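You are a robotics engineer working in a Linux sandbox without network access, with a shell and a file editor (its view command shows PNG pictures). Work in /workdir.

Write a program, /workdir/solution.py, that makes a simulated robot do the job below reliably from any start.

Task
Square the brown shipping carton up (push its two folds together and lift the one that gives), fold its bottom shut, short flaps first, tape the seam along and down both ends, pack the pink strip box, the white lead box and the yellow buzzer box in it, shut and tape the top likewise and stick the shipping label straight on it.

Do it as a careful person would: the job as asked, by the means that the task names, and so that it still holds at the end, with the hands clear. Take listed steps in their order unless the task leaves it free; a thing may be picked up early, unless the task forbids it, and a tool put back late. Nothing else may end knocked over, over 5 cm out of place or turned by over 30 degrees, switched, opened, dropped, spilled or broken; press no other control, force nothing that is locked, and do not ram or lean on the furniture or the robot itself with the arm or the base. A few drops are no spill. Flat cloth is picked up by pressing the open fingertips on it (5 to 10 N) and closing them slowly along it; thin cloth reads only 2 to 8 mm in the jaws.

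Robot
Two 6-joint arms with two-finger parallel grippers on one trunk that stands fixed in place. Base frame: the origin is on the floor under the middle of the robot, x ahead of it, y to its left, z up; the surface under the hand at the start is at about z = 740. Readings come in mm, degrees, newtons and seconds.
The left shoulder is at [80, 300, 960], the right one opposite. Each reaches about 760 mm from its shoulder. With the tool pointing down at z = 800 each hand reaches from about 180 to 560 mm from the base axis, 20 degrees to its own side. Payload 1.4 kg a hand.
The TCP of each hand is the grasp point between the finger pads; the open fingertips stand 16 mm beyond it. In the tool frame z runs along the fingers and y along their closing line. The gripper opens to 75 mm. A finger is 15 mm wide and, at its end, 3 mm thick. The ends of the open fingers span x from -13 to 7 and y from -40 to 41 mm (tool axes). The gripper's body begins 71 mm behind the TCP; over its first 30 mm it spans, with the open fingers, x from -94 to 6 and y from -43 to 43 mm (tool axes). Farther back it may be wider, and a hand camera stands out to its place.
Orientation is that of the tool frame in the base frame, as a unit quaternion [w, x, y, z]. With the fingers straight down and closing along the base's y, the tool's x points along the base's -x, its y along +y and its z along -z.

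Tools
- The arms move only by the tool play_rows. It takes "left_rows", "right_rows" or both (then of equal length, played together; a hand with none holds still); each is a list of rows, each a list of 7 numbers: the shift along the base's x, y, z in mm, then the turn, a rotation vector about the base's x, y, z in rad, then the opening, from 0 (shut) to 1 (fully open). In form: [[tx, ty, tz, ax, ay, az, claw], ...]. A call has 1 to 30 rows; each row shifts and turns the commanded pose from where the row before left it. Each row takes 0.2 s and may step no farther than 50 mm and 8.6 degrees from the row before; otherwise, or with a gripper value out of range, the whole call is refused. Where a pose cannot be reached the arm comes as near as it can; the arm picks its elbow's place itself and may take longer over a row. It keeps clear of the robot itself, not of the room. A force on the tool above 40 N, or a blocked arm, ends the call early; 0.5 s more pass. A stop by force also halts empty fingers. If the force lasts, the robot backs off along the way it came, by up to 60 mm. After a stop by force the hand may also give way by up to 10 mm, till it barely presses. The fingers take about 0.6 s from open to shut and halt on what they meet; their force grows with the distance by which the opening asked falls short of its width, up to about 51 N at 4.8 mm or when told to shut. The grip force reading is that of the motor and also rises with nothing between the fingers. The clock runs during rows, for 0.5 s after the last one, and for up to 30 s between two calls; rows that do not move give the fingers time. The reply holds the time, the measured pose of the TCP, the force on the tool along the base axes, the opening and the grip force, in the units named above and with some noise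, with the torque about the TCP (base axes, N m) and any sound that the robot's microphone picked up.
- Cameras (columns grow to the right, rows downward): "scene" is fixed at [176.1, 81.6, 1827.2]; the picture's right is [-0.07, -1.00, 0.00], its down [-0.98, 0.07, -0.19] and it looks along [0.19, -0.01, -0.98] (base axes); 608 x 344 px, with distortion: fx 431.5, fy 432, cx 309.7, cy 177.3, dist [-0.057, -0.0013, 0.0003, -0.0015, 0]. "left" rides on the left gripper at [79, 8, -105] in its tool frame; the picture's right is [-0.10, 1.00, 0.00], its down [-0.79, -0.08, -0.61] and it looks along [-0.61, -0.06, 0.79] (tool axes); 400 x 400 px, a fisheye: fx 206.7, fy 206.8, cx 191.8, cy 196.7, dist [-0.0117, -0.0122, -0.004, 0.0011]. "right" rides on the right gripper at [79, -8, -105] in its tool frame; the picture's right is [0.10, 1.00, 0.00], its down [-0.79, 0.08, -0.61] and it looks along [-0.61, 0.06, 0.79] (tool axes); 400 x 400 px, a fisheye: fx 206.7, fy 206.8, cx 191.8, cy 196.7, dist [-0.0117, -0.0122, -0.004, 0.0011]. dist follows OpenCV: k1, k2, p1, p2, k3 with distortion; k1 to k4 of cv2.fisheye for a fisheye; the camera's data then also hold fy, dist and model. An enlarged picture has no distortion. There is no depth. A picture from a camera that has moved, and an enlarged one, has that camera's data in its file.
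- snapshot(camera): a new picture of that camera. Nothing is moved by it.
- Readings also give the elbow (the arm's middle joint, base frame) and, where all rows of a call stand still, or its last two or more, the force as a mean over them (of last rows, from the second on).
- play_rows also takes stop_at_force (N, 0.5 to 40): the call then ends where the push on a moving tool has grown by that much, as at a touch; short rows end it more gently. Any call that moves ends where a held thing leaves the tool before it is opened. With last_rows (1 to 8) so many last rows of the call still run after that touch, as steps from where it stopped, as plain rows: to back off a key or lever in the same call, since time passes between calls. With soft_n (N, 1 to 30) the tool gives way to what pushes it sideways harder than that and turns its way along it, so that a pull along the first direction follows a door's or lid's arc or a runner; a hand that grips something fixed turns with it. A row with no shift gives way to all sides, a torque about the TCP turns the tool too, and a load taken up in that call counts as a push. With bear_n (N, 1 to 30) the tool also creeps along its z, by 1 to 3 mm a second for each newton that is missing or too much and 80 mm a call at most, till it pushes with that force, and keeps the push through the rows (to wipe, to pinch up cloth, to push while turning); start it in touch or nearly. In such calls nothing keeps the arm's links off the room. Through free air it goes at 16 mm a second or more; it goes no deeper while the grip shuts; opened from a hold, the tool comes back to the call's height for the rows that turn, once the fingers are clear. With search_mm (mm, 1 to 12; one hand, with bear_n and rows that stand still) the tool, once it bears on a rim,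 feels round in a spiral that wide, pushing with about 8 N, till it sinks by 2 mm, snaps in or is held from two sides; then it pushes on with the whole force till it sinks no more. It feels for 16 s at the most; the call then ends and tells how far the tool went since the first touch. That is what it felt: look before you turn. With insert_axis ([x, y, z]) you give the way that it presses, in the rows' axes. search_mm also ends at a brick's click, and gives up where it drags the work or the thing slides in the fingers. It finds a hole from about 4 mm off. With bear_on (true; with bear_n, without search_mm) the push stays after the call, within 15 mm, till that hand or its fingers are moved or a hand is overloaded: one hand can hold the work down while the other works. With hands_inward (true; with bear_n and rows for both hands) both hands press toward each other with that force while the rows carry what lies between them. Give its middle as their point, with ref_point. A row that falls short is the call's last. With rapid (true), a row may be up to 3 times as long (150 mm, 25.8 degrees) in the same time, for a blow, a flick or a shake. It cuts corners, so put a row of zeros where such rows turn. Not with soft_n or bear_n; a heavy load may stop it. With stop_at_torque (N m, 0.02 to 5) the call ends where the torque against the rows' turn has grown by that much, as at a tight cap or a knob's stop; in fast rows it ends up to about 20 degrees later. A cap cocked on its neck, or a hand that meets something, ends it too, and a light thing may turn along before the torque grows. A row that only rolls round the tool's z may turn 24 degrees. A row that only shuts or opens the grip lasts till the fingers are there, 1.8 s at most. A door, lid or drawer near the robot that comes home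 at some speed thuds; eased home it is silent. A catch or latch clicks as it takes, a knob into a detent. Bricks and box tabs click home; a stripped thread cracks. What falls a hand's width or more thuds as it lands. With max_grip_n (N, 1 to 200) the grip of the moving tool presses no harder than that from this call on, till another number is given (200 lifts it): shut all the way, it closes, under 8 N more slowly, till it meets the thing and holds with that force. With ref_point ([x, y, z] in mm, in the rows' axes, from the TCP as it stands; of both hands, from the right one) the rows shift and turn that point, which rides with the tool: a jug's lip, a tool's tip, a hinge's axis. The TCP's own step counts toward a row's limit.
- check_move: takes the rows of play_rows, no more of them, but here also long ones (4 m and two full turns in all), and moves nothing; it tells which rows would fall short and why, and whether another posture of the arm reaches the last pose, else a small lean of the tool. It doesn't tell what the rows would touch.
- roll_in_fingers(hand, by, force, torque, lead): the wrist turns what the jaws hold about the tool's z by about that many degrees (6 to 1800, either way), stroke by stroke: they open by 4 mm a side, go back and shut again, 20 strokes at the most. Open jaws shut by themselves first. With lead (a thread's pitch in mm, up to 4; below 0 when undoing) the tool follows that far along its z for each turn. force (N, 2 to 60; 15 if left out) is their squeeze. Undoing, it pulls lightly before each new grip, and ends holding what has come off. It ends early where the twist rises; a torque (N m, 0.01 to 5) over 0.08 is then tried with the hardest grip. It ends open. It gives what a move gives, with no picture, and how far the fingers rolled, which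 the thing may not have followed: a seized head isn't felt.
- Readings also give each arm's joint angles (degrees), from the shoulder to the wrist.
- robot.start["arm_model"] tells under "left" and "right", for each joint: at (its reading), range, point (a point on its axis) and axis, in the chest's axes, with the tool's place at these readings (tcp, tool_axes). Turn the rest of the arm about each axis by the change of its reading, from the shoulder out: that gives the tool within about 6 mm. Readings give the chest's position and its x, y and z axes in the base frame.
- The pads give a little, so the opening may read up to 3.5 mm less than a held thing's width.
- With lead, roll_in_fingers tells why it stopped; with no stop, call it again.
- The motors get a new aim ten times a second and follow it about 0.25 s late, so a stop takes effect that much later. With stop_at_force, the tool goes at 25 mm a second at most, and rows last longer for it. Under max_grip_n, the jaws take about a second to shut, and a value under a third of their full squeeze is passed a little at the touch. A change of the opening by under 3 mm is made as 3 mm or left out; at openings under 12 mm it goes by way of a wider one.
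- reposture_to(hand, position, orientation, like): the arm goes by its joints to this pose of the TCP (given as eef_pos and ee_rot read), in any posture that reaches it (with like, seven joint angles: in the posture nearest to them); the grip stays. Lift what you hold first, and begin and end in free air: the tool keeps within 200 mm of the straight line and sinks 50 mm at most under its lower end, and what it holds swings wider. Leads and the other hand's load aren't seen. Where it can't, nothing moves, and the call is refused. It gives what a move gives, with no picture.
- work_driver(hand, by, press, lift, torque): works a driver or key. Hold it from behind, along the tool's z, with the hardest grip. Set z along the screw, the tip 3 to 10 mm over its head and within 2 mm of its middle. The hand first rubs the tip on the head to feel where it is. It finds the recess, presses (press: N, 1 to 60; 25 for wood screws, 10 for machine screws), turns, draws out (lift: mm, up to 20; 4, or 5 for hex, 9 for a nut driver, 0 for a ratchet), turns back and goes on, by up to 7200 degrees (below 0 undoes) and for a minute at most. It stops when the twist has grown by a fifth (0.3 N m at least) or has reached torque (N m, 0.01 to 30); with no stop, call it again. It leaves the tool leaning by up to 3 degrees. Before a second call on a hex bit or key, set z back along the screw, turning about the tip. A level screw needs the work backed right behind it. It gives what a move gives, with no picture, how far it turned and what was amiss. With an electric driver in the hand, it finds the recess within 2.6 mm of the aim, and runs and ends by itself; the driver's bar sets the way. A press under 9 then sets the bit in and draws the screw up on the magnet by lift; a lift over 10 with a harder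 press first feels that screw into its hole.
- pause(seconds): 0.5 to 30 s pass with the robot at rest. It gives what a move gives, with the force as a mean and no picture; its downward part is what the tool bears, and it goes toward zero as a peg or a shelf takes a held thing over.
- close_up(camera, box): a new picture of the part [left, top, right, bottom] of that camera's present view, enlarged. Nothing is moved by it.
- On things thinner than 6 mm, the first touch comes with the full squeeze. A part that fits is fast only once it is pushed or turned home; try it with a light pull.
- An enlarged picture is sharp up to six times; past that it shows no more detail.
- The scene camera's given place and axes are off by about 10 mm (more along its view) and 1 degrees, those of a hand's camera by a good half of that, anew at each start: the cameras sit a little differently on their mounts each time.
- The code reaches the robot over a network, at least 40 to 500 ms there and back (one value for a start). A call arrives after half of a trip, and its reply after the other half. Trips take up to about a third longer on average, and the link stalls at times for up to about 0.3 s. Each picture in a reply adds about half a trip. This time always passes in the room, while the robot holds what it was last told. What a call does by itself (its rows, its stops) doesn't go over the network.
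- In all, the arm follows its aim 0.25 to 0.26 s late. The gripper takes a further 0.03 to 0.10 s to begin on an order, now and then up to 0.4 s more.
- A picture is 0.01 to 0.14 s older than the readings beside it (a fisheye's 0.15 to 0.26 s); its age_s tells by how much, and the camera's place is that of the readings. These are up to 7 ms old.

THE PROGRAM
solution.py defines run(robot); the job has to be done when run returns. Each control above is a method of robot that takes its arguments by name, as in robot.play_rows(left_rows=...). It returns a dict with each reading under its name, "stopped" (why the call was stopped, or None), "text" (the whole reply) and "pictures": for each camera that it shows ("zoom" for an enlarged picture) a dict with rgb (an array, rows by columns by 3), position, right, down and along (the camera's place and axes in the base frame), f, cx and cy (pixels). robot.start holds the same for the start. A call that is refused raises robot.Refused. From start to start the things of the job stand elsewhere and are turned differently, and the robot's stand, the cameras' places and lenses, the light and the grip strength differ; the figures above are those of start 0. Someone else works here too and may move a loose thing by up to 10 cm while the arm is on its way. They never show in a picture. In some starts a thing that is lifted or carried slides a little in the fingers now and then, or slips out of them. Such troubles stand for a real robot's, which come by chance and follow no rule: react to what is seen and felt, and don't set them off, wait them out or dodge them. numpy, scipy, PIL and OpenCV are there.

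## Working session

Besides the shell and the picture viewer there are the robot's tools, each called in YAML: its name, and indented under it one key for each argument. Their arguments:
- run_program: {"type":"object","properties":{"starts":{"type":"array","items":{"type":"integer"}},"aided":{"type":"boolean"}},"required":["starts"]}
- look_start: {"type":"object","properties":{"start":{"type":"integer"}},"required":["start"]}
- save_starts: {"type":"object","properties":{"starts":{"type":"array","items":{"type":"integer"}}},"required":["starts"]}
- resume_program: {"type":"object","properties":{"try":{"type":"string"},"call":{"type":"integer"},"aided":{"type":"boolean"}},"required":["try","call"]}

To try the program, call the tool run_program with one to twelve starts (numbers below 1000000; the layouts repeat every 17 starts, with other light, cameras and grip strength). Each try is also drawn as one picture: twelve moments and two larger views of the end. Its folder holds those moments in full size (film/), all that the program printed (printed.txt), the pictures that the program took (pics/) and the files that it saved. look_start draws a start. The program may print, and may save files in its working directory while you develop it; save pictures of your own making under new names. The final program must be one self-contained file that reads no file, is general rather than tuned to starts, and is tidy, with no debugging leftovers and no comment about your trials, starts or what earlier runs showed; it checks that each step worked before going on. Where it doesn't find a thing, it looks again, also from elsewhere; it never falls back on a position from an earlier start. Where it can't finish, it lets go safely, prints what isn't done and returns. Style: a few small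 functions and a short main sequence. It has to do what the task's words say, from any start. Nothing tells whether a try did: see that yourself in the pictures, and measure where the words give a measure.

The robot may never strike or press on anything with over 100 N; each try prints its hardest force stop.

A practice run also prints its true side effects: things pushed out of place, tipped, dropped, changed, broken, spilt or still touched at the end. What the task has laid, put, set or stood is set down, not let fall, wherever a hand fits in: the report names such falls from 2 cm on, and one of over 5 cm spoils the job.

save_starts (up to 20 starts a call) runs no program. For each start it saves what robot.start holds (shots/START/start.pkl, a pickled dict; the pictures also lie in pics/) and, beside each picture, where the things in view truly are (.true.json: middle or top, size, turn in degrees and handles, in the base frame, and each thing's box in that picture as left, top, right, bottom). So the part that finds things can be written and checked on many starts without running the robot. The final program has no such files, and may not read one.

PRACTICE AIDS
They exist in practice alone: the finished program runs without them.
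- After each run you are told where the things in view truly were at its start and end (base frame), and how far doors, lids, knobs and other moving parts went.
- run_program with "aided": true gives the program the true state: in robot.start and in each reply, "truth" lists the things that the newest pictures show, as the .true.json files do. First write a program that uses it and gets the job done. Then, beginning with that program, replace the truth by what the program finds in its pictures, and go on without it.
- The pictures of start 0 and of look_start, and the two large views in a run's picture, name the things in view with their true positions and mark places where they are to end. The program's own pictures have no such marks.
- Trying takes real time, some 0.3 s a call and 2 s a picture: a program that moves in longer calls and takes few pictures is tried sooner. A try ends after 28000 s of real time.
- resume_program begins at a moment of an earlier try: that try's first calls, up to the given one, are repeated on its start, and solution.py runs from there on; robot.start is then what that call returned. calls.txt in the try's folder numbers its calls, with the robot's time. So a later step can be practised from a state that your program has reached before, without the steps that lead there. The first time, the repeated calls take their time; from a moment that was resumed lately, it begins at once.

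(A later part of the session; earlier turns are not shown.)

```bash
cd /workdir; cat src/kin.py src/cam.py src/plan.py src/rig.py
```

```text
import re
import numpy as np
import cv2
from scipy.optimize import least_squares
from scipy.spatial.transform import Rotation

X, Y, Z = np.eye(3)
SIDE = {'left': 1, 'right': -1}
DOWN = np.diag([-1.0, 1.0, -1.0])
JOINT_LOW = np.array([-140, -88, 16, -88, -88, -118.0])
JOINT_HIGH = np.array([140, 118, 175, 88, 88, 118.0])
WRIST_IN_TOOL = np.array([-44.0, 0.0, -166.3])
UPPER_ARM, FOREARM, FOREARM_BEND, WRIST_LINK = 264.0, 252.25, np.radians(13.77), 74.0


def vec(*values):
    return np.array(values, float)


def unit(v):
    return np.asarray(v, float) / np.linalg.norm(v)


def turn(axis, degrees):
    """Rotation matrix about an axis."""
    return cv2.Rodrigues(unit(axis) * np.radians(degrees))[0]


def rotvec(R):
    return Rotation.from_matrix(R).as_rotvec()


def pose(p=(0, 0, 0), R=np.eye(3)):
    T = np.eye(4)
    T[:3, :3], T[:3, 3] = R, p
    return T


def inv(T):
    return pose(-T[:3, :3].T @ T[:3, 3], T[:3, :3].T)


def apply(T, points):
    return np.asarray(points, float) @ T[:3, :3].T + T[:3, 3]


def shifted(T, by):
    return pose(T[:3, 3] + by, T[:3, :3])


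def about(point, axis, degrees):
    """Motion that turns about a line through a point."""
    R = turn(axis, degrees)
    return pose(point - R @ point, R)


def axes(z, x=None, y=None):
    """Tool orientation from the finger direction z and roughly one more axis."""
    z = unit(z)
    y = unit(np.cross(z, x)) if y is None else unit(y - z * np.dot(y, z))
    return np.column_stack([np.cross(y, z), y, z])


def blend(A, B, s):
    R = cv2.Rodrigues(s * rotvec(B[:3, :3] @ A[:3, :3].T))[0] @ A[:3, :3]
    return pose(A[:3, 3] + s * (B[:3, 3] - A[:3, 3]), R)


def gap(A, B):
    """Distance in mm and angle in degrees between two poses."""
    return np.linalg.norm(A[:3, 3] - B[:3, 3]), np.degrees(np.linalg.norm(rotvec(B[:3, :3] @ A[:3, :3].T)))


def arm_base(hand):
    return vec(60, 300 * SIDE[hand], 960)


def chain(hand, q):
    """Tool pose, joint points and joint axes for the joint angles q (degrees)."""
    slew = turn(Z, q[0])
    out, across = slew @ X, slew @ Y
    lean = np.radians([q[1], q[1] + q[2], q[1] + q[2] + q[3]]) - [0, FOREARM_BEND, 0]
    points = [arm_base(hand), arm_base(hand) + 20 * out]
    for length, a in zip((UPPER_ARM, FOREARM, WRIST_LINK), lean):
        points.append(points[-1] + length * (np.sin(a) * out + np.cos(a) * Z))
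    pitched = slew @ turn(Y, q[1] + q[2] + q[3] - 180)
    R = pitched @ turn(X, q[4]) @ DOWN @ turn(Z, q[5])
    T = pose(points[-1] - R @ WRIST_IN_TOOL, R)
    return T, np.array(points + points[-1:]), np.array([Z, across, across, across, pitched @ X, R[:, 2]])


def joints_for(hand, T):
    """Joint angles (degrees) of a tool pose, and how many degrees they keep from their ends."""
    R = T[:3, :3]
    wrist = apply(T, WRIST_IN_TOOL) - arm_base(hand)
    slew = np.arctan2(wrist[1], wrist[0])
    out, across = vec(np.cos(slew), np.sin(slew), 0), vec(-np.sin(slew), np.cos(slew), 0)
    swing = np.arcsin(np.clip(R[:, 2] @ across, -1, 1))
    pitch = np.arctan2(R[:, 2] @ out, R[2, 2]) % (2 * np.pi)
    r, z = wrist @ out - 20 - WRIST_LINK * np.sin(pitch), wrist[2] - WRIST_LINK * np.cos(pitch)
    c = (r * r + z * z - UPPER_ARM ** 2 - FOREARM ** 2) / (2 * UPPER_ARM * FOREARM)
    bend = np.arccos(np.clip(c, -1, 1))
    shoulder = np.arctan2(r, z) - np.arctan2(FOREARM * np.sin(bend), UPPER_ARM + FOREARM * np.cos(bend))
    elbow = bend + FOREARM_BEND
    hinge = -np.cos(pitch) * out + np.sin(pitch) * Z
    roll = np.arctan2(hinge @ R[:, 1], -hinge @ R[:, 0])
    q = np.degrees([slew, shoulder, elbow, pitch - shoulder - elbow, swing, roll])
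    return q, min((q - JOINT_LOW).min(), (JOINT_HIGH - q).min()) - 100 * max(0.0, c - 1)


def read_pose(reply, hand):
    w, x, y, z = reply[hand + '_ee_rot']
    return pose(reply[hand + '_eef_pos'], Rotation.from_quat([x, y, z, w]).as_matrix())


def read_joints(reply, hand):
    a, s = reply[hand + '_joint angles'], SIDE[hand]
    return vec(-s * a[0], a[1], a[3], a[4], s * (a[5] - 90), -s * a[6])
from kin import *


class View:
    """A picture with its lens and its pose T (camera to base frame)."""

    def __init__(self, picture):
        self.rgb = np.ascontiguousarray(picture['rgb'])
        u, _, vt = np.linalg.svd(np.column_stack([picture[k] for k in ('right', 'down', 'along')]))
        self.T = pose(picture['position'], u @ vt)
        self.f = vec(picture['f'], picture.get('fy', picture['f']))
        self.c = vec(picture['cx'], picture['cy'])
        self.model, self.dist = picture.get('model'), np.asarray(picture.get('dist', []), float)

    def project(self, points, T=None):
        """Pixels of points in the base frame; nan where the lens cannot see them."""
        p = apply(inv(self.T if T is None else T), points)
        side = np.maximum(np.hypot(p[..., 0], p[..., 1]), 1e-9)
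        angle, k = np.arctan2(side, p[..., 2]), self.dist
        if self.model == 'fisheye':
            a = angle ** 2
            r = angle * (1 + a * (k[0] + a * (k[1] + a * (k[2] + a * k[3]))))
            xy = p[..., :2] * np.where(angle < 1.25, r / side, np.nan)[..., None]
        else:
            xy = p[..., :2] / np.where(angle < 1.05, p[..., 2], np.nan)[..., None]
            if len(k):
                x, y = xy[..., 0], xy[..., 1]
                a = x * x + y * y
                g = 1 + a * (k[0] + a * (k[1] + a * k[4]))
                xy = np.stack([x * g + 2 * k[2] * x * y + k[3] * (a + 2 * x * x),
                               y * g + 2 * k[3] * x * y + k[2] * (a + 2 * y * y)], -1)
        return xy * self.f + self.c

    def rays(self, pixels):
        """Unit directions in the base frame through these pixels."""
        px = np.asarray(pixels, float).reshape(-1, 1, 2)
        K = np.array([[self.f[0], 0, self.c[0]], [0, self.f[1], self.c[1]], [0, 0, 1]])
        undo = cv2.fisheye.undistortPoints if self.model == 'fisheye' else cv2.undistortPoints
        xy = undo(px, K, self.dist if len(self.dist) else np.zeros(5)).reshape(-1, 2)
        d = np.column_stack([xy, np.ones(len(xy))]) @ self.T[:3, :3].T
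        return d / np.linalg.norm(d, axis=1, keepdims=True)

    def on_level(self, pixels, z):
        """Where the rays through these pixels meet the height z."""
        d = self.rays(pixels)
        return self.T[:3, 3] + d * ((z - self.T[2, 3]) / d[:, 2])[:, None]
from kin import *

TABLE = 740.0
FIXED = [(pose((0, 0, TABLE - 200)), (2000, 2000, 200)), (pose((0, 0, 672)), (160, 430, 200)),
         (pose((60, 300, 900)), (62, 62, 85)), (pose((60, -300, 900)), (62, 62, 85))]


def balls(hand, q, width, held=()):
    """Spheres (x, y, z, radius) that cover the hand, the forearm and what the hand holds."""
    T, points, _ = chain(hand, q)
    finger = [(-3, 2, 9, 8), (-7, 6, -12, 13), (-10, 12, -38, 17), (-38, 10, -45, 15), (-10, 24, -72, 20), (-72, 16, -72, 20)]
    own = [(x, s * (y + width / 2), z, r) for x, y, z, r in finger for s in (1, -1)]
    own += [(-20, 0, -98, 36), (-66, 0, -98, 34), (79, 8 * SIDE[hand], -105, 22), (38, 0, -118, 14), (-44, 0, -135, 36)]
    own = np.array(own + list(held), float)
    own[:, :3] = apply(T, own[:, :3])
    arm = [np.r_[points[4], 40]] + [np.r_[points[3] + s * (points[2] - points[3]), 40] for s in (0, 0.25, 0.5, 0.75, 1)]
    return np.vstack([own, arm])


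def clearance(spheres, blocks, others=None):
    """Least distance of spheres from blocks (pose, half sizes) and from other spheres."""
    least = np.inf
    for T, half in blocks:
        d = np.abs((spheres[:, :3] - T[:3, 3]) @ T[:3, :3]) - half
        least = min(least, (np.linalg.norm(d.clip(0), axis=1) + d.max(1).clip(None, 0) - spheres[:, 3]).min())
    if others is not None:
        apart = np.linalg.norm(spheres[:, None, :3] - others[:, :3], axis=2) - spheres[:, 3:] - others[:, 3]
        least = min(least, apart.min() - 10)
    return least


def plan_path(start, goal, shape, room, want=22.0):
    """Joint angles from start to goal that keep shape(q) clear by room(spheres), with as few bends as needed."""
    ends = [(shape(q), room(shape(q))) for q in (start, goal)]

    def steps(a, b):
        return np.linspace(a, b, int(np.abs(b - a).max() / 3) + 2)[1:]

    def slack(way, floor):
        least = 0.0
        for q in way[np.argsort(np.arange(len(way)) * 0.618 % 1)]:
            s = shape(q)
            need = min([want] + [free - 2 + 0.12 * np.abs(s - end).max() for end, free in ends])
            least = min(least, room(s) - need)
            if least <= floor:
                break
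        return least
    random = np.random.default_rng(0)
    high = vec((start[0] + goal[0]) / 2, -5, 80, 50, 0, (start[5] + goal[5]) / 2)
    best, score = None, -np.inf
    for k in range(500):
        shares = [(), (0.5,), (0.15, 0.85)][min(k, 1 + k % 2)]
        lift, wide = random.uniform(0, min(1, 0.15 + k / 60)), min(35, 4 + k / 6)
        vias = [start + s * (goal - start) for s in shares]
        vias = [np.clip(q + lift * (high - q) + random.normal(0, wide, 6) * (1, .6, .8, 1, 1, 1), JOINT_LOW + 6, JOINT_HIGH - 6) for q in vias]
        corners = [start] + vias + [goal]
        way = np.vstack([steps(a, b) for a, b in zip(corners, corners[1:])])
        free = slack(way, score)
        if free > score:
            best, score = way, free
        if score >= 0:
            break
    return best, score
from kin import *
from cam import *
from plan import *

JOINT_LAG = vec(0.3, 1.0, 0.9, 0.7, 0.9, 0.6)
JOINT_GIVE = vec(0.06, 0.085, 0.11, 0.5, 0.5, 0.5)
JOINT_SPRING = np.radians(vec(80, 80, 80, 10, 10, 10))
TIP = vec(-3, 0, 16)


def weight_torques(hand, q):
    """Rough torque (N m) of the arm's own weight about each joint."""
    T, points, directions = chain(hand, q)
    masses = vec(1.3, 0.9, 0.45, 0.35, 0.55, 0.1)
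    places = np.vstack([(points[1:4] + points[2:5]) / 2, apply(T, [(-44, 0, -150), (-44, 0, -90), (70, 0, -110)])])
    first = [0, 0, 1, 2, 3, 4]
    moments = np.array([masses[k:] @ (places[k:] - points[j]) for j, k in enumerate(first)])
    return 0.00981 * (moments[:, 0] * directions[:, 1] - moments[:, 1] * directions[:, 0])


class Arm:
    """One arm: its calibration, its aim, the push it keeps up and what was last commanded."""

    def __init__(self, hand, reply):
        self.hand = hand
        self.offset, self.mount = np.zeros(6), np.eye(4)
        self.claw = min(1.0, reply[hand + '_grip_width'] / 75)
        self.point, self.weight, self.weight_at, self.held = TIP, 0.0, np.zeros(3), ()
        self.read(reply)
        self.rest_here(reply)

    def rest_here(self, reply):
        """At the start and after a stop, the commanded pose is the measured one."""
        self.sent = read_pose(reply, self.hand)
        self.push, self.lead, self.trim = np.zeros(3), np.zeros(6), np.zeros(6)
        self.aim = self.at()

    def read(self, reply):
        self.q = read_joints(reply, self.hand)
        self.width, self.force = reply[self.hand + '_grip_width'], np.array(reply[self.hand + '_wrist_force'])

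    def error(self, q):
        return self.offset + JOINT_GIVE * weight_torques(self.hand, q)

    def strain(self):
        """Degrees by which the joints trail their command beyond friction."""
        trail = joints_for(self.hand, self.sent)[0] - self.q
        return trail - np.clip(trail, -JOINT_LAG, JOINT_LAG)

    def at(self):
        """Where the tool truly is."""
        return chain(self.hand, self.q + self.error(self.q) - JOINT_GIVE * JOINT_SPRING * self.strain())[0]

    def motor_joints(self, T):
        q = joints_for(self.hand, T)[0]
        return q - self.error(q)

    def margin(self, T):
        q, free = joints_for(self.hand, T)
        q = q - self.offset
        return min((q - JOINT_LOW).min(), (JOINT_HIGH - q).min()) + min(0.0, free + 2)

    def effort(self, q, push):
        """Extra joint angles that make the tool push with this force and bear its load."""
        T, points, directions = chain(self.hand, q)
        moments = np.cross(apply(T, self.point) - points, push) + np.cross(apply(T, self.weight_at) - points, self.weight * Z)
        return (moments * directions).sum(1) / 1000 * (1 / JOINT_SPRING + JOINT_GIVE)

    def command(self, T, push):
        """The pose to command, led a little so that joint friction does not leave the tool behind."""
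        q = self.motor_joints(T)
        self.lead = np.clip(self.lead + np.clip(4 * (q - self.motor_joints(self.aim)), -1.2, 1.2), -JOINT_LAG, JOINT_LAG)
        self.aim, self.push = T, push
        return self.pose_for(q + self.lead + self.trim + self.effort(q, push))

    def pose_for(self, q):
        return chain(self.hand, np.clip(q, JOINT_LOW + 0.7, JOINT_HIGH - 0.7))[0]

    def row(self, T):
        step = np.r_[T[:3, 3] - self.sent[:3, 3], rotvec(T[:3, :3] @ self.sent[:3, :3].T), self.claw]
        self.sent = T
        return step.tolist()


class Rig:
    def __init__(self, robot):
        self.robot, self.reply = robot, robot.start
        self.arms = {hand: Arm(hand, robot.start) for hand in SIDE}
        self.blocks = {}

    def send(self, commands, **options):
        """Play commanded poses, one a row; steps that are too long for a row are split."""
        fine = {h: [self.arms[h].sent] for h in commands}
        for goals in zip(*commands.values()):
            starts = [poses[-1] for poses in fine.values()]
            parts = int(max(max(gap(a, b) / vec(48, 8.3)) for a, b in zip(starts, goals))) + 1
            for poses, a, b in zip(fine.values(), starts, goals):
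                poses += [blend(a, b, (k + 1) / parts) for k in range(parts)]
        for i in range(1, len(poses), 30):
            rows = {h + '_rows': [self.arms[h].row(T) for T in fine[h][i:i + 30]] for h in fine}
            self.reply = self.robot.play_rows(**rows, **options)
            stop = self.reply['stopped'] or ''
            for arm in self.arms.values():
                arm.read(self.reply)
            if 'left the tool' in stop:
                log('LOOSE', stop)
                done = min(i + int(re.search(r'row (\d+)', stop)[1]), len(poses) - 1)
                rest = {h: fine[h][done:] if h in fine else [arm.sent] * (len(poses) - done) for h, arm in self.arms.items()}
                for h, arm in self.arms.items():
                    arm.sent = read_pose(self.reply, h)
                return self.send(rest, **options)
            if stop or 'out of reach' in self.reply['text']:
                log('STOP', stop or [l for l in self.reply['text'].split('\n') if 'reach' in l])
                for h in SIDE if stop else fine:
                    self.arms[h].rest_here(self.reply)
                return False
        return True

    def move(self, paths, claw=None, push=None, speed=100.0, spin=25.0, rest=0, **options):
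        """Both hands pass their poses together, at mm and degrees a second at most, and build up a push."""
        size = max(len(p) if isinstance(p, list) else 1 for p in paths.values())

        def spread(first, values):
            values = [first] + (values if isinstance(values, list) else [values])
            return values + values[-1:] * (size + 1 - len(values))
        pushes = {h: spread(self.arms[h].push, (push or {}).get(h, self.arms[h].push)) for h in paths}
        paths = {h: spread(self.arms[h].aim, p) for h, p in paths.items()}
        seconds = [max(max(*(gap(paths[h][k], paths[h][k + 1]) / vec(speed, spin)),
                           np.linalg.norm(pushes[h][k + 1] - pushes[h][k]) / 20, 1e-4) for h in paths) for k in range(size)]
        clock = np.r_[0, np.cumsum(seconds)]
        marks = np.interp(np.linspace(0, clock[-1], int(np.ceil(clock[-1] / 0.2)) + 1)[1:], clock, np.arange(size + 1))
        marks = [(min(int(m), size - 1), m - min(int(m), size - 1)) for m in list(marks) + [size] * rest]
        commands = {}
        for h, p in paths.items():
            arm, f = self.arms[h], pushes[h]
            arm.claw = (claw or {}).get(h, arm.claw)
            poses = [blend(p[k], p[k + 1], s) for k, s in marks]
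            worst = min(poses, key=arm.margin)
            if arm.margin(worst) < 0:
                log('UNREACHABLE', h, worst[:3, 3], joints_for(h, worst))
            commands[h] = [arm.command(T, f[k] + s * (f[k + 1] - f[k])) for T, (k, s) in zip(poses, marks)]
        return self.send(commands, **options)

    def swing(self, goals, claw=None):
        """A move through free air, straight in the joints."""
        ends = {h: (joints_for(h, self.arms[h].aim)[0], joints_for(h, T)[0]) for h, T in goals.items()}
        paths = {h: [chain(h, a + (b - a) * s)[0] for s in np.linspace(0, 1, 9)[1:]] for h, (a, b) in ends.items()}
        return self.move(paths, claw, speed=170, spin=32)

    def room(self, hand, skip=()):
        """A function that tells how far spheres of this arm keep from everything known."""
        other = self.arms['left' if hand == 'right' else 'right']
        others = balls(other.hand, joints_for(other.hand, other.aim)[0], other.width, other.held)
        blocks = FIXED + [b for name, b in self.blocks.items() if name not in skip]
        return lambda spheres: clearance(spheres, blocks, others)

    def travel(self, hand, goal, claw=None, speed=170, spin=35):
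        """A planned move through free air."""
        arm = self.arms[hand]
        width = max(arm.width, 75 * (claw or 0))
        way, free = plan_path(joints_for(hand, arm.aim)[0], joints_for(hand, goal)[0], lambda q: balls(hand, q, width, arm.held), self.room(hand))
        if free < 0:
            log('TIGHT', hand, free, goal[:3, 3])
        return self.move({hand: [chain(hand, q)[0] for q in way]}, None if claw is None else {hand: claw}, speed=speed, spin=spin)

    def settle(self, *hands, within=2.0, tries=3):
        """Small corrections in free air until the tools are at their aims."""
        for _ in range(tries):
            commands = {}
            for h in hands:
                arm = self.arms[h]
                if np.linalg.norm(apply(arm.at(), arm.point) - apply(arm.aim, arm.point)) > within:
                    goal = arm.motor_joints(arm.aim)
                    held = arm.trim + arm.effort(goal, arm.push)
                    miss, pull = goal - arm.q, joints_for(h, arm.sent)[0] - held - arm.q
                    way = np.sign(miss)
                    lead = way * np.clip(way * pull, 0.7 * JOINT_LAG, 3 * JOINT_LAG)
                    arm.lead = np.where(np.abs(miss) > 0.15, lead, pull - miss)
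                    commands[h] = [arm.pose_for(goal + arm.lead + held)]
            if not commands:
                break
            self.send(commands)

    def grip(self, claw, **options):
        for h, opening in claw.items():
            self.arms[h].claw = opening
        return self.send({h: [self.arms[h].sent] for h in claw}, **options)

    def look(self, camera, box=None):
        if box is None:
            view = View(self.robot.snapshot(camera=camera)['pictures'][camera])
        else:
            view = View(self.robot.close_up(camera=camera, box=[int(b) for b in box])['pictures']['zoom'])
        view.camera, view.given = camera, view.T
        if camera in self.arms:
            arm = self.arms[camera]
            view.q = arm.q
            view.T = arm.at() @ inv(chain(camera, arm.q)[0]) @ view.given @ arm.mount
        return view
```

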